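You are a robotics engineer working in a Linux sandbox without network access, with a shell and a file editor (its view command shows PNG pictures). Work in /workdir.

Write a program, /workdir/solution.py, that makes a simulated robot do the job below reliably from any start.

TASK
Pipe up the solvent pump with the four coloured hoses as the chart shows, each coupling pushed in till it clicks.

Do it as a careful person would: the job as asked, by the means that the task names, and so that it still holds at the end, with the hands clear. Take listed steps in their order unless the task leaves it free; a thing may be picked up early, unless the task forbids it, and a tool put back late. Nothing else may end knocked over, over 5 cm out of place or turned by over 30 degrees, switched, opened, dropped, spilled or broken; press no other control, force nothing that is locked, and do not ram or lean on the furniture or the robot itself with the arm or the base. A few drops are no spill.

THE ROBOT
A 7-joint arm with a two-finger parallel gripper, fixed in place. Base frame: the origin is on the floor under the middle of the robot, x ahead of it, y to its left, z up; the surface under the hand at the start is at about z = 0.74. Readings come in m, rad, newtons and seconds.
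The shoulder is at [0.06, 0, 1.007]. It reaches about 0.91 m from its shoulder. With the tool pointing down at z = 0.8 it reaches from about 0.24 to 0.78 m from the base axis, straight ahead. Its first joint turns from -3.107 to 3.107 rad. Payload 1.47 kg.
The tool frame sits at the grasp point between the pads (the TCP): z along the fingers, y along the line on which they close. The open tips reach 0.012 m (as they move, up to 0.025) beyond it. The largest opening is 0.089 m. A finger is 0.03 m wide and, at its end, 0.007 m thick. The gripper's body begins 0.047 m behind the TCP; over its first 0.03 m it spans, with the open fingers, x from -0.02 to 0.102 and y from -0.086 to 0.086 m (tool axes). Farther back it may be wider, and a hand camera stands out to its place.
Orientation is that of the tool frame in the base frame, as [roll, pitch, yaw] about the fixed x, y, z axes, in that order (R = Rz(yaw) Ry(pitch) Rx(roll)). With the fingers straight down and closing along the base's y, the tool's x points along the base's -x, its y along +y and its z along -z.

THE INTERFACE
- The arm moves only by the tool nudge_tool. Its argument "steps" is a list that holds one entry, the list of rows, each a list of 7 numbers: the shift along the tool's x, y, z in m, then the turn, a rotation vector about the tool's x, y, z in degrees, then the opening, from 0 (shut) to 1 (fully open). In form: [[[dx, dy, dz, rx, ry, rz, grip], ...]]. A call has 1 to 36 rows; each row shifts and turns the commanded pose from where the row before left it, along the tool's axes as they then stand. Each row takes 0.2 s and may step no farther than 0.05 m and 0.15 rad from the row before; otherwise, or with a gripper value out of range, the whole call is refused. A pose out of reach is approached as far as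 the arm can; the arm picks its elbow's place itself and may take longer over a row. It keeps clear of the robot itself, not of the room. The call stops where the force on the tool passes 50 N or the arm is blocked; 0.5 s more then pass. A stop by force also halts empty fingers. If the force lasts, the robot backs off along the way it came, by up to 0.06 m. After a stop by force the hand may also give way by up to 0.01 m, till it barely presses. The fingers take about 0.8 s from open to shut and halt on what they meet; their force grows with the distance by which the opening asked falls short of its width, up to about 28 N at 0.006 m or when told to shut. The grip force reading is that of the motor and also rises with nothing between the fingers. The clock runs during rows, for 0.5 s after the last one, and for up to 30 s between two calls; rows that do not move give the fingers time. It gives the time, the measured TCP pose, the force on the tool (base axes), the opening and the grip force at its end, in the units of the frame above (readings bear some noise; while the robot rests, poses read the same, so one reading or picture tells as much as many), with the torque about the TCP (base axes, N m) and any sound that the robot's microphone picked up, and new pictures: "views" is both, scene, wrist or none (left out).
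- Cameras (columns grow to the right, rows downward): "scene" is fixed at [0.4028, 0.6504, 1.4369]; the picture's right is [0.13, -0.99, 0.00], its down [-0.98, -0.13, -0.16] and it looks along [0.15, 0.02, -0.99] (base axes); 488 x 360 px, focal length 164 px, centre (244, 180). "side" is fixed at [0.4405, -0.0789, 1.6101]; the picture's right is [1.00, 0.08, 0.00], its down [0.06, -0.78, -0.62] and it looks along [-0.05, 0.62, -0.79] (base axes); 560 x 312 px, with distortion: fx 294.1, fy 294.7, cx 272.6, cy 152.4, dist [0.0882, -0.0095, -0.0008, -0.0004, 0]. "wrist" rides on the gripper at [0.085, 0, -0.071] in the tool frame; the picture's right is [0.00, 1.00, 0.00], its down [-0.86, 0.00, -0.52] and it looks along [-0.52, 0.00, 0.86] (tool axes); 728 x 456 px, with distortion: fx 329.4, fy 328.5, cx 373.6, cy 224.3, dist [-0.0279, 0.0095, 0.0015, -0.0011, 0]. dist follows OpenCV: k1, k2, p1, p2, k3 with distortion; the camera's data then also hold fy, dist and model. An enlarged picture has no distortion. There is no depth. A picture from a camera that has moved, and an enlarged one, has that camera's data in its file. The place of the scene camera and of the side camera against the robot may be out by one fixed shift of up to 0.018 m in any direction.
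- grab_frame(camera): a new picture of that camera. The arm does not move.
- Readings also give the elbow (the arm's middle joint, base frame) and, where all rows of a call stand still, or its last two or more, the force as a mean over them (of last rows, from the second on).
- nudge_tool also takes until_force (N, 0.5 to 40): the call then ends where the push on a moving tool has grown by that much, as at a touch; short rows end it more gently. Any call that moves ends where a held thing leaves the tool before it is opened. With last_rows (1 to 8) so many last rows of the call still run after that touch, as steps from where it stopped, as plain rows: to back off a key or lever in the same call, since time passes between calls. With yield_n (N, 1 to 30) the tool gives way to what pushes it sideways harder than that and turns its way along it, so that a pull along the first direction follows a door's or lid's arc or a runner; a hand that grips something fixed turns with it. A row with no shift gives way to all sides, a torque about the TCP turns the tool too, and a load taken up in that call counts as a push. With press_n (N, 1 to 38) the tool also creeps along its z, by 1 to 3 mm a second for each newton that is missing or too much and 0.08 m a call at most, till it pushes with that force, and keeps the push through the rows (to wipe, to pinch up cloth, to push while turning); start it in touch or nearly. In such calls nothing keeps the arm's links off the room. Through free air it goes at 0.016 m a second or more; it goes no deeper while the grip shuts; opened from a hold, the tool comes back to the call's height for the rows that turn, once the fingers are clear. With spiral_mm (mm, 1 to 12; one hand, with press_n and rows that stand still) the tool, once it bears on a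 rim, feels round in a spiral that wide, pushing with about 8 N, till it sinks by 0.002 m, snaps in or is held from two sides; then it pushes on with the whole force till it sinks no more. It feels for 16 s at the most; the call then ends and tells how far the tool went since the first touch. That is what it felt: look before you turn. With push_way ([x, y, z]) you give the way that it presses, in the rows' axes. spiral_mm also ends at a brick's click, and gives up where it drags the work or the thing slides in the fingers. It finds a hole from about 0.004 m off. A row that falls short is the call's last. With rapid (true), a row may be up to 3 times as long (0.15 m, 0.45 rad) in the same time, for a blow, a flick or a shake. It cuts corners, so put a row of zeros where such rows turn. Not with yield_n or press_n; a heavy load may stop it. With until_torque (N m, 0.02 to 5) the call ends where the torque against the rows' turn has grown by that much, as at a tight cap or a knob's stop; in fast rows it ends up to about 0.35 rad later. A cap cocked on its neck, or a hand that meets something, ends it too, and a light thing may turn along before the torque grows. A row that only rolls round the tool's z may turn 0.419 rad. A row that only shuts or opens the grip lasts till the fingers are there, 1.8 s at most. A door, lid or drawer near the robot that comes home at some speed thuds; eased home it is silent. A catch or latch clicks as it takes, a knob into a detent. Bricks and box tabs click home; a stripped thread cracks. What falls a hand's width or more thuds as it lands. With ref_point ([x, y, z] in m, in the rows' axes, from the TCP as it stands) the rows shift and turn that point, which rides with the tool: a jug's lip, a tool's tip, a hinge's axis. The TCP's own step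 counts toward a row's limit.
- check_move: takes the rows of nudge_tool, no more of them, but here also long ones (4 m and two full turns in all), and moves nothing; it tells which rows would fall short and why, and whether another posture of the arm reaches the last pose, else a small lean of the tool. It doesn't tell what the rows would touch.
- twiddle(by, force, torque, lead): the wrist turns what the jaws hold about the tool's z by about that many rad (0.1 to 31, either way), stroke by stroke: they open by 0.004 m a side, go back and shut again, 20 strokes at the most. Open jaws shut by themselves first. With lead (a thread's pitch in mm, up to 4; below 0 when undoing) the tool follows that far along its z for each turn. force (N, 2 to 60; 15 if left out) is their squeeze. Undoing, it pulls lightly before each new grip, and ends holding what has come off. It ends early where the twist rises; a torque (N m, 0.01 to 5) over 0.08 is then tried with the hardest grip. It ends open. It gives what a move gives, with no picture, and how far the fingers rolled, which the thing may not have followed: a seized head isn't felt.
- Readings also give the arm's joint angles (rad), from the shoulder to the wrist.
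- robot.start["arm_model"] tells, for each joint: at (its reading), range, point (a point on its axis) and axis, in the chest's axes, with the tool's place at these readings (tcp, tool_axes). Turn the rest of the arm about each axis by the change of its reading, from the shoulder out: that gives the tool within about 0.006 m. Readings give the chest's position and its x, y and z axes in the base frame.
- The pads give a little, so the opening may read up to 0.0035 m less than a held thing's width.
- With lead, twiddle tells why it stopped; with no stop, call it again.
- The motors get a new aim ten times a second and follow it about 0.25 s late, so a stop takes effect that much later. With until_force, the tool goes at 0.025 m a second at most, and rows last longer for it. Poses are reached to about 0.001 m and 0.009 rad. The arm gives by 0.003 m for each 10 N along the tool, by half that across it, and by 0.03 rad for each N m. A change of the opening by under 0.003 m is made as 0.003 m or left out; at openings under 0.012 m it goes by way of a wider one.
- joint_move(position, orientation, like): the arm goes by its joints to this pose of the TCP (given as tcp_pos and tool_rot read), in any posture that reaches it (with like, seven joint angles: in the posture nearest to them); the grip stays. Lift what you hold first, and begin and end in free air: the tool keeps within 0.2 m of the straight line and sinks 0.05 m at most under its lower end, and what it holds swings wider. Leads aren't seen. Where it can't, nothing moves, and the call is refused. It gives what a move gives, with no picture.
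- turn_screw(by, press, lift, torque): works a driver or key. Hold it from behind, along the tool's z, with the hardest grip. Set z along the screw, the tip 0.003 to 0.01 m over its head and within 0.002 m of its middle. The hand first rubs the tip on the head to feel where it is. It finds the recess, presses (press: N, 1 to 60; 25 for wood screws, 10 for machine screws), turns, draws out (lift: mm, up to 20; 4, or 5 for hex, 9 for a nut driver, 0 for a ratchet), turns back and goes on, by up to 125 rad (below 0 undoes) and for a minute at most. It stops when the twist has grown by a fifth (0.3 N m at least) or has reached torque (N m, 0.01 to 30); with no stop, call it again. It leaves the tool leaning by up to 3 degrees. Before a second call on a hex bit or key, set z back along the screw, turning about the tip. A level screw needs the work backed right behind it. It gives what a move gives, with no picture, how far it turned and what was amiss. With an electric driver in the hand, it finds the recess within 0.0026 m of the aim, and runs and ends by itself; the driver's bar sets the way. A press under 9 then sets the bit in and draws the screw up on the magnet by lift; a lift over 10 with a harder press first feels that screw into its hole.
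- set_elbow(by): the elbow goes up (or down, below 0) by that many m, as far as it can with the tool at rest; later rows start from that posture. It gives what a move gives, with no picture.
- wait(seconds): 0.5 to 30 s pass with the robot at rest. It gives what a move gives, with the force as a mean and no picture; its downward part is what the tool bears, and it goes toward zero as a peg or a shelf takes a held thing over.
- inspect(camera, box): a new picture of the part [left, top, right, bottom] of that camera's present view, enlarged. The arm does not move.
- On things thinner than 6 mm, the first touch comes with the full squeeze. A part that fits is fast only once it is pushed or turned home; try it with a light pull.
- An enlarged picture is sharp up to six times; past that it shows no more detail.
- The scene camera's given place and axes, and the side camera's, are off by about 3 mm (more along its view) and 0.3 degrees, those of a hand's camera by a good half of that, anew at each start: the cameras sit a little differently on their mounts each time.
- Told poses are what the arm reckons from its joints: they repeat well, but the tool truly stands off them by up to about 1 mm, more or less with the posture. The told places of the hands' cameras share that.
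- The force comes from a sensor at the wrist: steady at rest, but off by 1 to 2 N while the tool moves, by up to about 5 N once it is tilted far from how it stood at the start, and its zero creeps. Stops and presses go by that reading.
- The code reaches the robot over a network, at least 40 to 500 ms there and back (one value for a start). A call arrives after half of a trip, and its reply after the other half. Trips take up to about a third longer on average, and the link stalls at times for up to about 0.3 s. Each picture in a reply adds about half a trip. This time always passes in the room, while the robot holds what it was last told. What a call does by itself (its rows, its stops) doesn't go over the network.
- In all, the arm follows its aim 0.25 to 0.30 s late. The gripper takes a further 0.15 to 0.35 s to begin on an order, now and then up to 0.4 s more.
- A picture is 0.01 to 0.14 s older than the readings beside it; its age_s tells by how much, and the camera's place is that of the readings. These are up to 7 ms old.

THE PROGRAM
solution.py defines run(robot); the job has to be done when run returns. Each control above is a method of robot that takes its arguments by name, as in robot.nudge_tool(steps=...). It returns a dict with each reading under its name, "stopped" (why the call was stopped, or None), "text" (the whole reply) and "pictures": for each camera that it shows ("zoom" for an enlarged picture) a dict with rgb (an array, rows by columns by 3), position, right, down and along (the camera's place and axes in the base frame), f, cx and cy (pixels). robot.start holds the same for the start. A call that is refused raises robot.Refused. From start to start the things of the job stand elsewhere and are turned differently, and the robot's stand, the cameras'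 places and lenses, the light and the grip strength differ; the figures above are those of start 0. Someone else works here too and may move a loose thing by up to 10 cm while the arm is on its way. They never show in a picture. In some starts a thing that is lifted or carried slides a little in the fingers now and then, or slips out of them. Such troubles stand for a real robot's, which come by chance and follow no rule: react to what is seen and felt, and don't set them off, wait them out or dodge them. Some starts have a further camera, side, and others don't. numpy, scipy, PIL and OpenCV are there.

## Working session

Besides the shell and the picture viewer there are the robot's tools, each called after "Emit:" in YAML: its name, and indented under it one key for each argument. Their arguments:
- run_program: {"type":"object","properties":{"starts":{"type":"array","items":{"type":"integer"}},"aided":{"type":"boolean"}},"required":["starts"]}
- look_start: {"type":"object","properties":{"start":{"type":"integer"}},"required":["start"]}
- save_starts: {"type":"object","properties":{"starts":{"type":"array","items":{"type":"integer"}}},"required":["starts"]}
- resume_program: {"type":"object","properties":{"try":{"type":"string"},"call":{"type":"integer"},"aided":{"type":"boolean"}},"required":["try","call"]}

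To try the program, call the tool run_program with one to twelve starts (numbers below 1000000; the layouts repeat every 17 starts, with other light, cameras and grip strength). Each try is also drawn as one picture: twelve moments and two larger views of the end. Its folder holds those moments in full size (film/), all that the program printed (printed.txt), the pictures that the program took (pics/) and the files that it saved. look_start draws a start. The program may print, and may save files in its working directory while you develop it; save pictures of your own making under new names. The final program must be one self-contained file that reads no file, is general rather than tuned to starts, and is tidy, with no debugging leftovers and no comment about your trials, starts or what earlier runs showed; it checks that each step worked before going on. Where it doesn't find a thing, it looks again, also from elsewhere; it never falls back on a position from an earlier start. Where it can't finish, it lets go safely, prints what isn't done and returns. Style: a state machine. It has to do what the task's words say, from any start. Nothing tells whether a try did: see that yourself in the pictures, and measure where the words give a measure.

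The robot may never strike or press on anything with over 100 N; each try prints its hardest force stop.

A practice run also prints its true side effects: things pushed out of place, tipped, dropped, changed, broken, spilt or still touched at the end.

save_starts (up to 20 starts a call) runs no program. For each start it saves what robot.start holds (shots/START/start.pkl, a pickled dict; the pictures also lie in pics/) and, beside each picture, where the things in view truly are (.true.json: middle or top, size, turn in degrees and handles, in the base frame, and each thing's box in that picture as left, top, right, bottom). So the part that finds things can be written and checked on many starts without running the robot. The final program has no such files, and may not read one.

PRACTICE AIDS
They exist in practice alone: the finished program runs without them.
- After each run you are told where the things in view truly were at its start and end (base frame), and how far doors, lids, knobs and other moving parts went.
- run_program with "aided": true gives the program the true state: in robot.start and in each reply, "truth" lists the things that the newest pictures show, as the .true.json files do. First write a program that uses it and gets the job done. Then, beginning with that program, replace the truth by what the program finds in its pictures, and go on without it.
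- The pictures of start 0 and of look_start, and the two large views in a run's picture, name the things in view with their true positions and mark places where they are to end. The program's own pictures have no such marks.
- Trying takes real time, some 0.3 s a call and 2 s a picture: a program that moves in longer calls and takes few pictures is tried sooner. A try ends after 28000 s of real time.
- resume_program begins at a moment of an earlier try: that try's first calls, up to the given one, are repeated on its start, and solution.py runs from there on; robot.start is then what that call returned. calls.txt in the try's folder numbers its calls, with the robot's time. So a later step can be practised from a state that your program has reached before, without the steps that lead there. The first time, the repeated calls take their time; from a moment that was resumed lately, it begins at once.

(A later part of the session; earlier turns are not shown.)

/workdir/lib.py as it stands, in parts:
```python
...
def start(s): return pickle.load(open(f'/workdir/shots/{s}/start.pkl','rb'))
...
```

```bash
cd /workdir && grep -E '^(43[0-9]|44[0-5]|67[3-9]|68[0-9]|69[01]) ' runs/027_start264/moves.txt | awk -F'[][]' '{print $1,"|",$2,"|",$4,"|",$6,"|",$7, substr($9,1,18)}' | cut -c1-140; cat > solution.py <<'E'
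def run(robot):
    robot.grab_frame(camera='wrist')
    for c in ('scene', 'side'):
        try: robot.grab_frame(camera=c)
        except robot.Refused as e: print(e)
    print(robot.start['tcp_pos'], robot.start['wrist_force'], robot.start['opening'])
E
```

```text
430 nudge_tool 996.1  | 0.4091, -0.0344, 0.8395 | -3.138, 0.0, 3.077 | 0.0, -0.3, 0.1 |  0.004    
431 nudge_tool 997.5  | 0.4093, -0.0347, 0.8554 | -3.138, 0.0, 3.075 | -0.1, -0.2, -0.1 |  0.004    
432 nudge_tool 999.7  | 0.3823, -0.0547, 0.8551 | 3.14, 0.002, -2.403 | 0.0, -0.1, 0.0 |  0.004    
433 nudge_tool 1004.8  | 0.3823, -0.0539, 0.768 | 3.14, 0.0, -2.405 | -0.5, 0.2, 3.1 |  0.004    
434 nudge_tool 1006.6  | 0.382, -0.0539, 0.7673 | 3.14, 0.0, -2.405 | -0.8, -0.1, 0.8 |  0.022    
435 nudge_tool 1009.8  | 0.3822, -0.0542, 0.8271 | 3.14, 0.0, -2.405 | 0.0, -0.3, -0.3 |  0.022    
436 nudge_tool 1013.0  | 0.3836, -0.0537, 0.8785 | 3.135, 0.004, -2.401 | 1.4, -0.1, -2.9 |  0.06   stopped in row 2:
437 nudge_tool 1014.4  | 0.389, -0.0552, 0.8652 | 3.136, 0.0, -2.405 | 0.0, -0.1, -0.6 |  0.06    
438 nudge_tool 1016.2  | 0.3895, -0.0546, 0.8816 | 3.129, 0.004, -2.402 | 1.3, 0.2, -3.7 |  0.0884   stopped in row 1:
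439 nudge_tool 1017.6  | 0.3943, -0.0546, 0.8668 | 3.135, 0.0, -2.405 | -0.3, 0.0, -0.3 |  0.0888    
440 nudge_tool 1019.7  | 0.3951, -0.0541, 0.8873 | 3.135, 0.002, -2.401 | 2.2, -0.9, -4.3 |  0.0256   stopped in row 1:
441 nudge_tool 1021.1  | 0.4022, -0.0568, 0.874 | 3.138, -0.002, -2.404 | 0.0, -0.3, -0.3 |  0.0252    
442 nudge_tool 1023.4  | 0.4022, -0.0562, 0.896 | 3.114, 0.007, -2.391 | 2.3, 0.1, -7.4 |  0.0876   stopped in row 2:
443 nudge_tool 1024.9  | 0.4071, -0.0578, 0.8811 | 3.138, 0.0, -2.4 | -0.2, -0.1, -0.7 |  0.0884    
444 nudge_tool 1032.3  | 0.3687, -0.0566, 1.0089 | 3.138, -0.002, -2.405 | -0.3, -0.2, 0.1 |  0.0404    
445 nudge_tool 1034.5  | 0.2977, -0.2595, 1.0401 | -3.138, -0.002, 3.136 | -0.3, -0.1, 0.1 |  0.0888    
673 nudge_tool 1604.1  | 0.3763, 0.1246, 0.8312 | 3.136, -0.004, 2.576 | -0.4, -0.5, 0.2 |  0.0044    
674 nudge_tool 1605.1  | 0.3765, 0.1244, 0.8322 | 3.135, -0.004, 2.576 | -0.3, -0.5, 0.2 |  0.0044    
675 nudge_tool 1613.0  | 0.3634, -0.0537, 0.8314 | 3.134, -0.002, 2.367 | -0.2, 0.2, 0.0 |  0.0044    
676 nudge_tool 1617.0  | 0.3639, -0.0538, 0.7678 | 3.136, -0.002, 2.369 | -0.5, -0.8, 1.7 |  0.0044    
677 nudge_tool 1619.0  | 0.3637, -0.0541, 0.7678 | 3.136, -0.002, 2.369 | -0.6, -0.2, 0.5 |  0.0224    
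678 nudge_tool 1622.1  | 0.363, -0.0541, 0.8277 | 3.135, -0.002, 2.368 | -0.5, 0.2, -0.2 |  0.0224    
679 nudge_tool 1628.0  | 0.3632, -0.0538, 0.9438 | -3.138, 0.002, 2.369 | 0.4, 1.2, -3.0 |  0.0604   stopped in row 4:
680 nudge_tool 1629.3  | 0.3652, -0.0488, 0.9299 | -3.14, 0.0, 2.369 | -0.4, 0.0, -0.6 |  0.0604    
681 nudge_tool 1631.4  | 0.3659, -0.048, 0.951 | -3.138, 0.0, 2.369 | 0.6, 1.2, -3.7 |  0.088   stopped in row 1:
682 nudge_tool 1632.8  | 0.3672, -0.0444, 0.9367 | 3.138, -0.002, 2.368 | -0.6, 0.0, -0.3 |  0.0884    
683 nudge_tool 1636.7  | 0.367, -0.0443, 1.0103 | 3.138, 0.0, 2.368 | -0.8, -0.2, -0.3 |  0.0252    
684 nudge_tool 1637.7  | 0.3658, -0.0456, 1.0096 | 3.131, -0.005, 2.367 | -0.7, -0.2, -0.2 |  0.0252    
685 joint_move 1641.3  | 0.3322, -0.1527, 1.0091 | -3.136, 0.037, -0.403 | -0.7, -0.1, 0.0 |  0.0252    {'position': 
686 joint_move 1644.9  | 0.2986, -0.2606, 1.0091 | 3.141, -0.002, -3.14 | -0.6, 0.0, 0.1 |  0.0252    {'position': 
687 nudge_tool 1646.6  | 0.2981, -0.26, 1.0391 | -3.138, 0.004, 3.135 | -0.8, -0.3, -0.1 |  0.0884    
689 nudge_tool 1649.0  | 0.4293, -0.1308, 0.979 | -3.14, -0.417, 3.135 | -0.5, -0.4, 0.0 |  0.0888    
691 nudge_tool 1653.4  | 0.2998, -0.0098, 1.069 | 3.138, 0.005, 3.138 | -0.8, -0.2, 0.5 |  0.0888    
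```

Emit:
resume_program:
  try: "027_start264"
  call: 438

```text
start 264: the program ran to its end; ended at 1031 s after 3 calls; force stops 0; side effects: none; picture: runs/034_start264/film.png
truly, at the start (base frame, m): green hose middle [0.372, 0.08, 0.745]; green coupling middle [0.418, 0.174, 0.748], turned -55.0 degrees; green coupling middle [0.476, 0.088, 0.747], turned -56.0 degrees; red hose middle [0.319, 0.074, 0.743]; red coupling middle [0.414, 0.117, 0.747], turned -97.0 degrees; red coupling middle [0.404, 0.014, 0.747], turned -95.0 degrees; blue hose middle [0.356, -0.072, 0.743]; blue coupling middle [0.454, -0.035, 0.747], turned -99.0 degrees; blue coupling middle [0.438, -0.137, 0.747], turned -98.0 degrees; yellow hose middle [0.568, -0.178, 0.805]; yellow coupling middle [0.597, -0.144, 0.75], turned -95.0 degrees; yellow coupling middle [0.578, -0.256, 0.748], turned -94.0 degrees; spares carton middle [0.725, -0.41, 0.975], turned -93.0 degrees; spares carton middle [0.725, -0.482, 0.975], turned -90.0 degrees; stock jar middle [0.725, -0.41, 1.242], turned -99.0 degrees; stock jar middle [0.725, -0.482, 1.242], turned -90.0 degrees
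truly, at the end (base frame, m): green hose middle [0.396, 0.018, 0.75]; green coupling middle [0.477, 0.105, 0.747], turned -70.0 degrees; green coupling middle [0.488, -0.047, 0.77], turned -90.0 degrees; red hose middle [0.396, -0.195, 0.754]; red coupling middle [0.488, -0.155, 0.77], turned -90.0 degrees; red coupling middle [0.483, -0.235, 0.769], turned -89.0 degrees; blue hose middle [0.356, -0.072, 0.743]; blue coupling middle [0.453, -0.039, 0.747], turned -102.0 degrees; blue coupling middle [0.438, -0.137, 0.747], turned -99.0 degrees; yellow hose middle [0.426, -0.038, 0.761]; yellow coupling middle [0.481, -0.105, 0.769], turned -145.0 degrees; yellow coupling middle [0.49, 0.038, 0.747], turned 13.0 degrees
[0.3551, -0.0531, 1.1434] [-0.2, -0.2, 0.2] 0.0888
```

```bash
cd /workdir && cat build.sh && diff -r parts_027 parts | grep -c '^[<>]' && ./build.sh && python3 -m py_compile solution.py && grep -n "def choose" -A38 parts/p4_job.py && grep -n "def prepare_pull" -A26 parts/p4_job.py
```

```text
#!/bin/bash
cd /workdir
python3 - "$@" <<'P'
import glob,sys
t='\n\n\n'.join(open(f).read().strip('\n') for f in sorted(glob.glob('parts/p*.py')))+'\n'
if 'final' not in sys.argv: t+=open('dev.py').read()
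for a in sys.argv[1:]:
    if a.endswith('.py'): t+=open(a).read()
open('solution.py','w').write(t)
compile(t,'solution.py','exec')
print(t.count('\n'),'lines')
P
115
1634 lines
223:    def choose(self):
224-        """Weigh the open steps. A half plugged hose comes first, then one that lies on top and buries no other."""
225-        unfinished = [colour for colour in self.chart if self.free_ports(colour)]
226-        if not unfinished or self.rounds > MOST_ROUNDS:
227-            return self.finish
228-        options = []
229-        for colour in unfinished:
230-            loose, free = self.loose(colour), self.free_ports(colour)
231-            cost = 3 * sum(self.scene.lies_under(colour, other) for other in unfinished if other != colour)
232-            cost += self.failures[colour] - 6 * (len(free) == 1)
233-            for coupling in loose:
234-                port, room = self.port_for(coupling), sleeve_grasp(self.scene, coupling, coupling)[0]
235-                if self.row.port_of(coupling) in free:
236-                    options.append((cost - 10 + 6 * self.troubles(coupling.middle), self.grasp, colour, coupling,
237-                                    self.row.port_of(coupling)))
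238-                    continue
239-                if room > -0.001 * self.boldness(colour) and self.troubles(coupling.middle) < 2:
240-                    ease = min(room / 0.008, 1)
241-                    if len(free) == 2:
242-                        ease += self.outlook(colour, port) - min(2 * self.burial(colour), 4)
243-                    options.append((cost - ease, self.grasp, colour, coupling, port))
244-                if len(free) == 1:
245-                    options.append((cost + 1, self.prepare_pull, colour, coupling, None))
246-            if len(free) == 2:
247-                inward = self.row.to_row(self.scene.hoses[colour])[:, 0]
248-                strayed = len(inward) < 12 or inward.max() > -0.015
249-                needless = any(option[2] == colour for option in options)
250-                cost += 5 if needless else -3.5 if strayed else 1
251-                options.append((cost, self.prepare_fetch, colour, None, None))
252-            elif not loose:
253-                options.append((cost + 1, self.prepare_pull, colour, None, None))
254-        self.options = sorted(options, key=lambda option: option[0])
255-        return self.next_option
256-
257-    def next_option(self):
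258-        if not self.options:
259-            self.failures["choice"] += 1
260-            self.mishaps = []
261-            return self.survey if self.failures["choice"] < 3 else self.finish
433:    def prepare_pull(self):
434-        """Plan for the loose end of a half plugged hose. If its coupling doesn't show, it lies where the hose ends."""
435-        trace, anchor = self.scene.hoses[self.colour], self.seated(self.colour)[0].at(CONE_END)
436-        if self.target is None:
437-            lengths = length_along(trace, anchor)
438-            if np.isfinite(lengths).sum() < 6:
439-                return self.next_option
440-            last, before = trace[np.argsort(-np.where(np.isfinite(lengths), lengths, 0))[[0, 5]]]
441-            heading = np.arctan2(*(last - before)[1::-1])
442-            self.target = Coupling(self.colour, [*(last + 0.025 * heading_vector(heading)), heading, 0.0])
443-        (port,) = self.plugged.intersection(self.chart[self.colour])
444-        self.plan = plan_pull(self.scene, self.target, port, self.bend_side(self.colour, port), self.troubles)
445-        return self.take_hose if self.plan else self.next_option
446-
447-    def prepare_fetch(self):
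448-        """Plan for a loose hose whose couplings can't be taken where they lie."""
449-        if np.sum(self.row.to_row(self.scene.hoses[self.colour])[:, 0] < 0) < 12:
450-            return self.look_behind
451-        self.plan = plan_fetch(self.scene, self.scene, self.colour, self.troubles)
452-        return self.take_hose if self.plan else self.rake
453-
454-    def rake(self):
455-        """Draw a bend that lies too near the blocks to be gripped away from them, with the shut fingers."""
456-        position, rot = plan_rake(self.scene, self.colour), hand(self.row.heading)
457-        if position is None or self.troubles(position) > 2:
458-            return self.next_option
459-        self.travel([(position + 0.1 * UP, rot), (position, rot)], 0.0)
```

```bash
cd /workdir && ls && wc -l parts/*.py && cat build.sh && cat parts/p0_head.py
```

```text
__pycache__
base.py
build.sh
c1.log
c2.log
cache
dev.py
e1.py
e2.py
e3.py
e4.py
e5.py
e6.py
e7.py
ed.py
kin_t.py
lib.py
mk.sh
mont.py
ms.sh
parts
parts_013
parts_016
parts_019
parts_023
parts_024
parts_027
pics
ringdev.py
rp.py
runs
shots
sm.py
solution.py
solution_027.py
start0
t1.py
t10.py
t11.py
t12.py
t13.py
t14.py
t15.py
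t16.py
t17.py
t18.py
t19.py
t2.py
t20.py
t21.py
t3.py
t4.py
t5.py
t6.py
t7.py
t8.py
t9.py
tools.py
v
wv.py
x_hang.py
x_lim.py
x_pre.py
x_res.py
x_tmp.py
x_yel.py
   45 parts/p0_head.py
  154 parts/p1_view.py
  130 parts/p2a_ports.py
  219 parts/p2b_hoses.py
  183 parts/p3_arm.py
   43 parts/p3b_room.py
  214 parts/p3c_plan.py
  532 parts/p4_job.py
 1520 total
#!/bin/bash
cd /workdir
python3 - "$@" <<'P'
import glob,sys
t='\n\n\n'.join(open(f).read().strip('\n') for f in sorted(glob.glob('parts/p*.py')))+'\n'
if 'final' not in sys.argv: t+=open('dev.py').read()
for a in sys.argv[1:]:
    if a.endswith('.py'): t+=open(a).read()
open('solution.py','w').write(t)
compile(t,'solution.py','exec')
print(t.count('\n'),'lines')
P
"""Pipe up the solvent pump with four coloured hoses, as its chart shows.

The wrist camera finds the row of ports and the loose couplings. Each coupling is
taken by its sleeve, measured in the fingers, set into its port, pushed until it
snaps and tried with a light pull. A state machine (class Job) runs these steps.

Lengths are in metres, angles in radians, forces in newtons.
"""
from collections import Counter, namedtuple
from copy import copy
from itertools import combinations, permutations, product

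import cv2
import numpy as np
from scipy.ndimage import gaussian_filter1d, map_coordinates
from scipy.optimize import least_squares
from scipy.sparse.csgraph import dijkstra
from scipy.spatial import cKDTree
from scipy.spatial.transform import Rotation

UP = np.array([0.0, 0.0, 1.0])


def heading_vector(heading, pitch=0.0):
    """Unit vector with that compass heading, rising by pitch."""
    return np.array([np.cos(heading) * np.cos(pitch), np.sin(heading) * np.cos(pitch), np.sin(pitch)])


def wrap(angle):
    return (angle + np.pi) % (2 * np.pi) - np.pi


def turn(vector):
    return Rotation.from_rotvec(vector).as_matrix()


def turn_between(start, end):
    """Rotation vector, in base axes, that takes one orientation to another."""
    return Rotation.from_matrix(end @ start.T).as_rotvec()


def hand(heading, tilt=0.0):
    """Tool axes with the fingers down and the camera trailing; tilt swings the fingertips ahead."""
    return turn(heading * UP) @ turn([0.0, -tilt, 0.0]) @ np.diag([-1.0, 1.0, -1.0])
```

```bash
cd /workdir && cat parts/p4_job.py
```

```text
# ---------------------------------------------------------------------------- the job

MOST_ROUNDS = 60
SEAT_DEPTH = NIPPLE_END - SLEEVE_FRONT
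STICKING_DEPTH = SEAT_DEPTH - 0.0023
WIDEST_GAP = 0.0015  # a sleeve that stands farther off the face than this has to be pushed in anew
ROCKING = 0.001 * np.array([1, 1, 1, 1, -2, -2, -1, -1, -1, 1.5, 1.5])
SEARCH = 0.001 * np.array([(0, 0), (0, 0), (0, -2), (0, 2), (2, 0), (-2, 0)])
# where the hand stands to survey the table: inward, left, height, heading and tilt
LOOKOUTS = [(-0.2, 0.25, 0.3, 0.0, 0.0), (-0.07, 0.12, 0.24, 0.0, -0.42), (-0.2, 0.0, 0.33, 0.0, 0.0),
            (-0.07, -0.12, 0.24, 0.0, -0.42), (-0.2, -0.25, 0.3, 0.0, 0.0)]
IN_FRONT = ((-0.31, -0.41, 0.0025), (0.04, 0.41, 0.07))
IN_FRONT_TALL = (IN_FRONT[0], (0.04, 0.41, 0.14))
BEHIND = ((0.0, -0.33, 0.0675), (0.095, 0.33, 0.18))


class Job:
    """The state machine. Each state is a method that returns the next state, or None at the end."""

    def __init__(self, robot):
        self.robot, self.arm = robot, Arm(robot)
        self.first_view, self.first_pose = View(robot.start["pictures"]["wrist"]), (self.arm.position, self.arm.rot)
        self.offset, self.white = np.zeros(3), 1.0
        self.row = self.chart = self.lookouts = self.scene = None
        self.plugged, self.rounds = set(), 0
        self.failures, self.mishaps, self.options = Counter(), [], []
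        # the step in hand: the hose, its coupling, the port, and how the hose is to be moved
        self.colour = self.target = self.port = self.plan = None
        self.held = self.socket = None
        self.attempts = 0

    def run(self):
        state = self.find_ports
        while state is not None:
            try:
                state = state()
            except (self.robot.Refused, ValueError, IndexError) as error:
                print(f"Step {state.__name__} broke off: {error}")
                state = self.recover

    # ---- looking and getting about

    def look(self, box=None):
        if box is None:
            reply = self.robot.grab_frame(camera="wrist")
        else:
            reply = self.robot.inspect(camera="wrist", box=box)
        view = View(next(iter(reply["pictures"].values())), self.offset, self.white)
        for side in (1, -1):
            corners = finger_corners(self.arm.opening, side) * [1.05, 1.0, 1.0] + [0, side * 0.0005, 0]
            for first in range(0, len(corners) - 4, 4):
                view.hide(self.arm.position + corners[first:first + 8] @ self.arm.rot.T)
        return view

    def look_at(self, point, zoom):
        """An enlarged picture round that point."""
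        position, rot = self.first_pose
        pixel = self.first_view.project([position + rot @ self.arm.rot.T @ (point - self.arm.position)])[0]
        size = np.array(self.first_view.grey.shape[::-1])
        corner = np.clip(pixel - size / zoom / 2, 0, size - size / zoom - 1)
        return self.look(np.r_[corner, corner + size / zoom].astype(int).tolist())

    def pose(self, inward, left, height, heading=0.0, tilt=0.0):
        """A tool pose given in the row's axes."""
        return self.row.to_base([inward, left, height]), hand(self.row.heading + heading, tilt)

    def raised(self, position, rot):
        """The pose above that one, and back from the apparatus, where the hand may turn freely."""
        inward, left, _ = self.row.to_row(position)
        return self.row.to_base([min(inward, -0.13), left, TRAVEL_HEIGHT]), rot

    def travel(self, poses, opening):
        """Bring the empty hand to the first pose, in a posture that serves for all of them."""
        arm, chain = self.arm, self.arm.chain
        present = chain.margin(arm.joints, [(arm.position, arm.rot)] + poses)
        if present < 0.1:
            margin, joints = chain.best_posture([self.raised(*poses[0])] + poses)
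            if margin > present + 0.02:
                arm.move(self.raised(arm.position, arm.rot))
                arm.change_posture(joints)
        return arm.move(poses[0], opening=opening, rest=1)

    def descend(self, position, rot, opening, force=5):
        """Come down to the pose by feel. Returns how far above it the hand has stopped."""
        arm = self.arm
        arm.move((position + 0.035 * UP, rot), opening=opening, rest=2, until_force=8)
        if not arm.reply["stopped"]:
            aim = position + np.clip(position + 0.035 * UP - arm.position, -0.002, 0.002)
            arm.move((aim + 0.006 * UP, rot), step=0.005, until_force=force)
            if not arm.reply["stopped"]:
                arm.move((aim, rot), step=0.002, until_force=5)
        if arm.reply["stopped"]:
            arm.move((arm.position + 0.0005 * UP, rot))
        return arm.position[2] - position[2]

    # ---- getting to know the place

    def find_ports(self):
        arm, view = self.arm, self.first_view
        bearing, height = np.arctan2(arm.position[1], arm.position[0]), max(arm.position[2], 1.05)
        for swing in (0.0, 0.45, -0.45, 0.9, -0.9, None):
            self.row = match_row(find_rings(view))
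            if self.row is not None:
                return self.calibrate
            if swing is not None:
                arm.move((0.33 * heading_vector(bearing + swing) + height * UP, hand(bearing + swing + 0.1)), rest=1)
                view = self.look()
        return self.finish

    def calibrate(self):
        """Correct the camera's place by the open fingers, then measure the row from near by."""
        arm, views, offsets = self.arm, [], []
        for left in (0.12, -0.12):
            self.travel([self.pose(-0.16, left + 0.03 * self.failures["row"], 0.13)], FULL_OPENING)
            views.append(self.look())
            offsets.append(camera_offset(views[-1], arm.position, arm.rot, arm.opening))
        offsets = [offset for offset in offsets if offset is not None]
        offset = np.mean(offsets, axis=0) if offsets else np.zeros(3)
        for view in views:
            view.position = view.position + offset @ view.axes
        row, share = refine_row(self.row, views, range(8), [0.01, 0.01, 0.005, 0.03], (0.006, 0.004, 0.002, 0.001))
        if not offsets or share < 0.6:
            self.failures["row"] += 1
            return self.calibrate if self.failures["row"] < 3 else self.finish
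        self.row, self.offset, self.white = row, offset, table_white(views[0], row)
        self.lookouts = [arm.chain.within_reach(*self.pose(*lookout)) for lookout in LOOKOUTS]
        return self.study_chart

    def study_chart(self):
        for inward, left, height, tilt in [(-0.05, 0.0, 0.3, 1.1), (-0.05, 0.05, 0.27, 1.2), (0.0, -0.05, 0.33, 1.0)]:
            self.travel([self.pose(inward, left, height, 0.0, tilt)], FULL_OPENING)
            self.chart = read_chart(self.look(), self.row)
            if self.chart is not None:
                return self.survey
        return self.finish

    # ---- deciding

    def survey(self):
        """Map the hoses afresh, and check that what was plugged in still is."""
        self.rounds += 1
        views = []
        for pose in self.lookouts[::1 if self.row.to_row(self.arm.position)[1] > 0 else -1]:
            self.travel([pose], FULL_OPENING)
            views.append(self.look())
        earlier, self.scene = self.scene, Scene(self.row, views, *IN_FRONT)
        if np.sum(np.vstack(list(self.scene.hoses.values()))[:, 2] > self.row.table + 0.06) > 2:
            self.scene = Scene(self.row, views, *IN_FRONT_TALL)
        if any(len(trace) < 12 and (earlier is None or len(earlier.hoses[colour]) >= 12)
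               for colour, trace in self.scene.hoses.items()):
            return self.survey
        least_shown = 0.75 if self.arm.sounds.pop("pop", 0) else 0.4
        for colour, ports in self.chart.items():
            for port in self.plugged.intersection(ports):
                if self.scene.shows(colour, port) < least_shown:
                    self.plugged.remove(port)
                elif (gap := self.scene.gap_at(colour, port)) > WIDEST_GAP:
                    self.plugged.remove(port)
                    self.scene.add(Coupling.seated(colour, self.row, port, gap))
        return self.choose

    def free_ports(self, colour):
        return [port for port in self.chart[colour] if port not in self.plugged]

    def seated(self, colour):
        """The couplings of that colour that are plugged in."""
        return [Coupling.seated(colour, self.row, port) for port in self.chart[colour] if port in self.plugged]

    def loose(self, colour):
        return [c for c in self.scene.couplings if c.colour == colour
                and all(np.linalg.norm(c.middle - other.middle) > 0.014 for other in self.seated(colour))]

    def other_end(self, coupling):
        others = self.seated(coupling.colour) + [c for c in self.loose(coupling.colour) if c is not coupling]
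        return others[0] if others else None

    def troubles(self, point):
        """How often taking hold at this place came to nothing."""
        return sum(np.linalg.norm(point - place) < 0.012 for place in self.mishaps)

    def mishap(self, place, then):
        self.mishaps.append(place)
        self.failures[self.colour] += 0.5
        return then

    def boldness(self, colour):
        """From 0 to 4: after each mishap with a hose, the hand pulls a little harder and makes do with less room."""
        return min(self.failures[colour], 4)

    def port_for(self, coupling):
        """The left end of a hose's bend goes to its left port, so that the hose doesn't cross itself."""
        free, other = self.free_ports(coupling.colour), self.other_end(coupling)
        bend = np.vstack([self.scene.hoses[coupling.colour], coupling.middle]).mean(axis=0)
        leftness = (coupling.middle - bend) @ coupling.side - (other is not None and (other.middle - bend) @ other.side)
        return free[0] if leftness > 0 else free[-1]

    def bend_side(self, colour, port):
        """1 if the hose is to bend to the left from that port, -1 if to the right."""
        return -1 if port == self.chart[colour][0] else 1

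    def landing(self, colour, port):
        return plan_landing(self.scene, colour, port, self.bend_side(colour, port))

    def outlook(self, colour, port):
        """How well the free coupling will lie once the hose's other end is in that port; 1 or so is well."""
        if np.max(self.scene.hoses[colour][:, 2], initial=0.0) < self.row.table + ARCH_HEIGHT:
            return 40 * self.landing(colour, port)[0]
        return 160 * resting_place(self.scene, colour, port, self.bend_side(colour, port), *ARCH_LANDING)[0] - 3.5

    def burial(self, colour):
        """How much deeper under plugged hoses the loose ones come to lie if this one is plugged in next."""
        cost = 0.0
        for other, trace in self.scene.hoses.items():
            if other != colour and len(self.free_ports(other)) == 2 and len(trace):
                inward, left, _ = self.row.to_row(trace).T
                covers = {own: np.mean((inward > -0.15) & (np.abs(left - PORT_OFFSETS[ports].mean())
                                                           < np.ptp(PORT_OFFSETS[ports]) / 2 + 0.025))
                          for own, ports in self.chart.items()}
                depth = sum(cover for own, cover in covers.items() if len(self.free_ports(own)) < 2)
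                cost += (depth + covers[colour]) ** 2 - depth ** 2
        return cost

    def choose(self):
        """Weigh the open steps. A half plugged hose comes first, then one that lies on top and buries no other."""
        unfinished = [colour for colour in self.chart if self.free_ports(colour)]
        if not unfinished or self.rounds > MOST_ROUNDS:
            return self.finish
        options = []
        for colour in unfinished:
            loose, free = self.loose(colour), self.free_ports(colour)
            cost = 3 * sum(self.scene.lies_under(colour, other) for other in unfinished if other != colour)
            cost += self.failures[colour] - 6 * (len(free) == 1)
            for coupling in loose:
                port, room = self.port_for(coupling), sleeve_grasp(self.scene, coupling, coupling)[0]
                if self.row.port_of(coupling) in free:
                    options.append((cost - 10 + 6 * self.troubles(coupling.middle), self.grasp, colour, coupling,
                                    self.row.port_of(coupling)))
                    continue
                if room > -0.001 * self.boldness(colour) and self.troubles(coupling.middle) < 2:
                    ease = min(room / 0.008, 1)
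                    if len(free) == 2:
                        ease += self.outlook(colour, port) - min(2 * self.burial(colour), 4)
                    options.append((cost - ease, self.grasp, colour, coupling, port))
                if len(free) == 1:
                    options.append((cost + 1, self.prepare_pull, colour, coupling, None))
            if len(free) == 2:
                inward = self.row.to_row(self.scene.hoses[colour])[:, 0]
                strayed = len(inward) < 12 or inward.max() > -0.015
                needless = any(option[2] == colour for option in options)
                cost += 5 if needless else -3.5 if strayed else 1
                options.append((cost, self.prepare_fetch, colour, None, None))
            elif not loose:
                options.append((cost + 1, self.prepare_pull, colour, None, None))
        self.options = sorted(options, key=lambda option: option[0])
        return self.next_option

    def next_option(self):
        if not self.options:
            self.failures["choice"] += 1
            self.mishaps = []
            return self.survey if self.failures["choice"] < 3 else self.finish
        _, state, self.colour, self.target, self.port = self.options.pop(0)
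        return state

    # ---- plugging one coupling in

    def unwinding(self, heading):
        """The target's heading from the row's, counted so that turning it to 0 leaves a plain bend in the hose."""
        heading, other = wrap(heading - self.row.heading), self.seated(self.colour)[0]
        outward = -self.bend_side(self.colour, self.port)
        splay = wrap(outward * (other.heading - self.row.heading) + 0.7) - 0.7
        bend = wrap(np.pi / 2 - outward * heading + splay) + np.pi / 2
        if np.linalg.norm(self.target.middle - other.middle) < 0.26 * np.cos(bend / 2):
            bend += 2 * np.pi
        return outward * (splay + np.pi - bend)

    def carry_path(self, position, rot):
        """From the grasp up, over, and down in front of the port.

        A hose with both ends loose is lifted till it hangs free, so that it comes to lie on top of the others.
        A coupling that stands only part way in its port is drawn straight out.
        """
        front = self.pose(-0.045, PORT_OFFSETS[self.port], PORT_HEIGHT + HOLD[2])
        if self.row.port_of(self.target) is not None:
            return [(position - 0.013 * self.row.inward, rot), front]
        inward, left, _ = self.row.to_row(position)
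        start, end = np.array([min(inward, -0.06), left]), np.array([-0.06, PORT_OFFSETS[self.port]])
        if self.seated(self.colour):
            heading = self.unwinding(heading_of(rot))
            over = [self.pose(*(start + share * (end - start)), CARRY_HEIGHT, heading * (1 - share))
                    for share in np.linspace(0, 1, 4)]
        else:
            over = [self.pose(*start, CARRY_HEIGHT, heading_of(rot) - self.row.heading),
                    self.pose(max(start[0], -0.13), left, HANG_HEIGHT), *self.landing(self.colour, self.port)[1],
                    self.pose(*end, CARRY_HEIGHT)]
            over = [self.arm.chain.within_reach(*pose) for pose in over]
        return [(position + 0.02 * UP - 0.004 * self.row.inward, rot), *over, front]

    def settled(self, coupling, view):
        """A coupling that rests on the table is measured best by the nearest view alone."""
        pitch = coupling.pitch * (abs(coupling.pitch) > 0.03)
        resting = self.row.table + RESTING_HEIGHT * np.cos(pitch) + SLEEVE_FRONT * abs(np.sin(pitch))
        if coupling.middle[2] > resting + 0.0018:
            return coupling
        coupling = Coupling(self.colour, [*coupling.middle[:2], resting, coupling.heading, pitch])
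        return coupling.refined([view], [0.002, 0.002, 1e-6, 0.03, 1e-6], (0.002, 0.001))[0]

    def follow(self, coupling):
        """Under an arch the hand presses on the hose, which shifts the coupling: come down in stages, looking."""
        for height in (0.06, 0.035, 0.035):
            _, (position, rot), opening = sleeve_grasp(self.scene, self.target, coupling)
            self.arm.move((position + height * UP, rot), opening=opening, rest=2, until_force=8)
            view, middle = self.look(), self.row.to_row(coupling.middle)
            scene = Scene(self.row, [view, view], middle - [0.05, 0.05, 0.0], middle + [0.05, 0.05, 0.001])
            found = [(np.linalg.norm(other.middle - coupling.middle), self.settled(other, view.only(self.colour)))
                     for other in scene.couplings if other.colour == self.colour]
            coupling = min(found, key=lambda item: item[0], default=(0, coupling))[1]
        return coupling

    def grasp(self):
        """Measure the coupling from two places near by, then take it by its sleeve."""
        arm, coupling, boldness = self.arm, self.target, self.boldness(self.colour)
        _, (position, rot), opening = sleeve_grasp(self.scene, coupling, coupling)
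        overhead = self.scene.height_near(coupling.middle)
        above = position + max(0.085, overhead + 0.015) * UP
        aside = above + 0.025 * UP - 0.06 * coupling.side * np.copysign(1, coupling.side @ self.row.inward)
        self.travel([(aside, rot), (above, rot), (position, rot)] + self.carry_path(position, rot), opening)
        views = [self.look_at(coupling.middle, 3).only(self.colour)]
        arm.move((above, rot), rest=1)
        views.append(self.look_at(coupling.middle, 3).only(self.colour))
        coupling, shares = coupling.refined(views, [0.004, 0.004, 0.003, 0.2, 0.1], (0.004, 0.002, 0.001))
        if min(shares) < 0.5:
            return self.mishap(self.target.middle, self.withdraw)
        coupling, arched = self.settled(coupling, views[1]), overhead > BLOCK_HEIGHT
        if arched:
            coupling = self.follow(coupling)
        room, (position, rot), opening = sleeve_grasp(self.scene, self.target, coupling)
        if room < -0.003 - 0.001 * boldness:
            return self.mishap(self.target.middle, self.withdraw)
        self.descend(position, rot, opening, 10 if arched else 5 + boldness)
        if (coupling.middle - arm.position) @ arm.rot[:, 2] > TIP - 0.001:
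            return self.mishap(self.target.middle, self.withdraw)
        arm.set_opening(0.0)
        if not 0.011 < arm.opening < 0.0165:
            return self.mishap(self.target.middle, self.let_go)
        self.held = ((coupling.middle - arm.position) @ arm.rot * [1, 0, 1], np.arcsin(-coupling.axis @ arm.rot[:, 2]))
        return self.carry

    def carry(self):
        arm, self.attempts = self.arm, 0
        path = self.carry_path(arm.position, arm.rot)
        force = 5 + self.boldness(self.colour) if self.row.port_of(self.target) is None else 22
        if not arm.venture(path, force) or arm.opening < 0.009:
            return self.mishap(self.target.middle, self.let_go)
        return self.align if arm.move(path[-1], rest=2) else self.mishap(self.target.middle, self.put_down)

    def in_hand(self, middle, pitch):
        axis = self.arm.rot @ [-np.cos(pitch), 0, -np.sin(pitch)]
        return Coupling(self.colour, [*(self.arm.position + self.arm.rot @ middle),
                                      np.arctan2(axis[1], axis[0]), np.arcsin(axis[2])])

    def align(self):
        """From just in front of the port, measure it and how the coupling now sits in the fingers."""
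        arm, (middle, pitch) = self.arm, self.held
        near = ports_near(self.port)
        row, _ = refine_row(self.row, [self.look()], near, [0.001, 0.002, 0.001, 0.001], (0.002, 0.001))
        self.socket = row.port(self.port)
        view = self.look_at(self.in_hand(middle, pitch).at(-0.003), 4).unhidden()
        fits = [self.in_hand(middle + [slide, 0, 0], pitch + tip).refined(
                    [view], [0.003, 0.0005, 0.002, 0.01, 0.1], (0.003, 0.0015, 0.0008), held=True)
                for slide, tip in [(0, 0), (0, 0.3), (0, -0.3), (0.005, 0), (-0.005, 0)]]
        coupling, (share,) = max(fits, key=lambda fit: fit[1][0] + 0.1 * (fit is fits[0]))
        self.held = ((coupling.middle - arm.position) @ arm.rot, np.arcsin(-coupling.axis @ arm.rot[:, 2]))
        if share < 0.5 or not -0.42 < self.held[1] < 0.24 or self.held[0][0] > 0.001:
            return self.mishap(self.target.middle, self.put_down)
        return self.push

    def press(self, mouth, rot, rise):
        """Push from the pose at the port's mouth, giving way sideways, till a snap or a stop.

        The hand goes up by rise once the nipple has entered, which levels a coupling that sits askew.
        One that sticks half way in is rocked up and down under the push.
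        """
        arm, inward = self.arm, self.row.inward
        arm.move((mouth - 0.003 * inward, rot), step=0.005, rest=2)
        zero, arm.sounds["snap"], risen, rocking = arm.force, 0, 0.0, list(ROCKING)
        arm.move((arm.aim + (mouth - arm.position) + 0.002 * inward + 0.0005 * UP, arm.aim_rot),
                 step=0.0015, rest=2, loaded=True)
        for _ in range(36):
            (depth, drift, _), force = (arm.position - mouth) @ self.row.axes, arm.force - zero
            thrust = -force @ inward
            aside = force + thrust * inward
            missed = (thrust > 8 and depth < 0.002) or depth > SEAT_DEPTH + 0.008 or abs(drift) > 0.005
            if arm.sounds["snap"] or missed or thrust > 32:
                return
            lift = np.clip(rise * (depth > 0.0018) - risen, -0.002, 0.002)
            risen += lift
            step = (0.0022 * inward + 0.0005 * UP) * (np.linalg.norm(aside) < 4) * (1 - 250 * abs(lift))
            if rocking and thrust > 17.5 and depth < STICKING_DEPTH:
                step, lift = np.zeros(3), rocking.pop(0)
            give = np.clip(0.0002 * aside, -0.001, 0.001) * [1, 1, abs(lift) < 0.001 or abs(aside[2]) > 8]
            arm.move((arm.aim + step + lift * UP + give, turn(0.7 * turn_between(arm.rot, rot)) @ arm.aim_rot),
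                     rest=2, loaded=True)

    def push(self):
        """Push the nipple in till it snaps. If it doesn't, back out and try again a little to one side."""
        arm, inward, (middle, pitch) = self.arm, self.row.inward, self.held
        tilt = np.clip(-pitch, -0.07, 0.25)
        rot = hand(self.row.heading, tilt)
        nipple = middle + NIPPLE_END * np.array([-np.cos(pitch), 0, -np.sin(pitch)])
        mouth = self.socket - rot @ nipple + self.row.axes[:, 1:] @ SEARCH[self.attempts]
        self.press(mouth, rot, NIPPLE_END * np.sin(pitch + tilt))
        if arm.sounds["snap"]:
            return self.try_seat
        arm.move((mouth - 0.016 * inward, hand(self.row.heading)), step=0.003, rest=2)
        self.attempts += 1
        return self.align if self.attempts < len(SEARCH) else self.mishap(self.target.middle, self.put_down)

    def try_seat(self):
        """Pull lightly to feel that the coupling holds, then press it home once more."""
        arm, home = self.arm, self.arm.position
        arm.move((home - 0.0022 * self.row.inward, arm.rot), rest=3, loaded=True)
        holds = (home - arm.position) @ self.row.inward < 0.0017
        for ahead in (0.004, 0.0):
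            arm.move((home + ahead * self.row.inward, arm.aim_rot), step=0.003, rest=3, loaded=True)
        if not holds:
            return self.mishap(self.target.middle, self.let_go)
        self.plugged.add(self.port)
        return self.let_go

    # ---- freeing a coupling by its hose

    def prepare_pull(self):
        """Plan for the loose end of a half plugged hose. If its coupling doesn't show, it lies where the hose ends."""
        trace, anchor = self.scene.hoses[self.colour], self.seated(self.colour)[0].at(CONE_END)
        if self.target is None:
            lengths = length_along(trace, anchor)
            if np.isfinite(lengths).sum() < 6:
                return self.next_option
            last, before = trace[np.argsort(-np.where(np.isfinite(lengths), lengths, 0))[[0, 5]]]
            heading = np.arctan2(*(last - before)[1::-1])
            self.target = Coupling(self.colour, [*(last + 0.025 * heading_vector(heading)), heading, 0.0])
        (port,) = self.plugged.intersection(self.chart[self.colour])
        self.plan = plan_pull(self.scene, self.target, port, self.bend_side(self.colour, port), self.troubles)
        return self.take_hose if self.plan else self.next_option

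    def prepare_fetch(self):
        """Plan for a loose hose whose couplings can't be taken where they lie."""
        if np.sum(self.row.to_row(self.scene.hoses[self.colour])[:, 0] < 0) < 12:
            return self.look_behind
        self.plan = plan_fetch(self.scene, self.scene, self.colour, self.troubles)
        return self.take_hose if self.plan else self.rake

    def rake(self):
        """Draw a bend that lies too near the blocks to be gripped away from them, with the shut fingers."""
        position, rot = plan_rake(self.scene, self.colour), hand(self.row.heading)
        if position is None or self.troubles(position) > 2:
            return self.next_option
        self.travel([(position + 0.1 * UP, rot), (position, rot)], 0.0)
        if self.descend(position, rot, 0.0) < 0.002:
            self.arm.move((self.arm.aim - 0.04 * self.row.inward, rot), step=0.005, until_force=3)
        return self.mishap(position, self.withdraw)

    def look_behind(self):
        """A hose that isn't in front of the ports may stand up behind their blocks. Look there from four sides."""
        rough = self.row.to_row(Scene(self.row, self.scene.views, *BEHIND).hoses[self.colour])
        left = np.median(rough[:, 1]) if len(rough) else 0.17 * (self.rounds % 3 - 1)
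        views = []
        for heading, tilt in [(0.6, 0.3), (0.0, 0.0), (0.0, 0.7), (-0.6, 0.3)]:
            middle, rot = self.pose(0.06, left, 0.11, heading, tilt)
            self.travel([self.arm.chain.within_reach(middle - rot @ [-0.055, 0.0, 0.16], rot)], FULL_OPENING)
            views.append(self.look())
        self.plan = plan_fetch(self.scene, Scene(self.row, views, *BEHIND), self.colour, self.troubles)
        return self.take_hose if self.plan else self.next_option

    def take_hose(self):
        arm, ((_, position, rot, opening), path) = self.arm, self.plan
        path[:] = [arm.chain.within_reach(*pose) for pose in path]
        self.travel([(position + 0.1 * UP, rot), (position, rot)] + path, opening)
        if self.descend(position - 0.001 * UP, rot, opening) > 0.006:
            return self.mishap(position, self.withdraw)
        arm.set_opening(0.0)
        thickest = 0.0165 if opening == SLEEVE_OPENING else 0.006
        return self.mishap(position, self.move_hose if 0.0008 < arm.opening < thickest else self.let_go)

    def move_hose(self):
        """Behind the blocks there is no plugged hose to spare, and a coupling may be wedged: pull harder there."""
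        path, behind = self.plan[1], self.row.to_row(self.arm.position)[0] > 0.05
        if self.arm.venture(path[:-1], 12 if behind else 5 + self.boldness(self.colour)):
            self.arm.move(path[-1], step=0.004, until_force=4)
        return self.let_go

    # ---- letting go

    def put_down(self):
        """Lay the coupling down a little way back from the ports."""
        self.arm.move((self.arm.position - 0.03 * self.row.inward, self.arm.rot), until_force=5)
        self.arm.move((at_height(self.row, self.arm.position, TIP + 0.003), self.arm.rot), step=0.004, until_force=4)
        return self.let_go

    def let_go(self):
        self.arm.set_opening(max(self.arm.opening + 0.011, 0.022), loaded=True)
        return self.withdraw

    def withdraw(self):
        """Rise clear. If a hose hangs on the fingers, give way to it, work the fingers and try again more firmly."""
        arm = self.arm
        arm.move((arm.aim + 0.06 * UP, arm.aim_rot), step=0.02, until_force=5)
        for opening, force in [(0.06, 5), (FULL_OPENING, 5), (0.025, 8), (FULL_OPENING, 14), (0.04, 22)]:
            position, rot = self.raised(arm.aim, arm.aim_rot)
            arm.move((arm.aim * [1, 1, 0] + position[2] * UP, rot), (position, rot), opening=opening, until_force=force)
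            if not arm.reply["stopped"]:
                return self.survey
            arm.move((arm.position + 0.02 * arm.force / (np.linalg.norm(arm.force) + 1.0), arm.rot), until_force=5)
        return self.finish

    def recover(self):
        """After a step that broke off, set down what is held and look again."""
        self.failures["step"] += 1
        if self.chart is None or self.failures["step"] > 6:
            return self.finish
        self.rounds += MOST_ROUNDS * (self.failures["step"] > 3)
        self.failures[self.colour] += 1
        return self.put_down if self.arm.grip == 0 else self.withdraw

    def finish(self):
        missing = [PORT_NAMES[port] for port in range(8) if port not in self.plugged]
        print("Not connected: " + ", ".join(missing) if missing else "All four hoses are connected.")


def run(robot):
    Job(robot).run()
```

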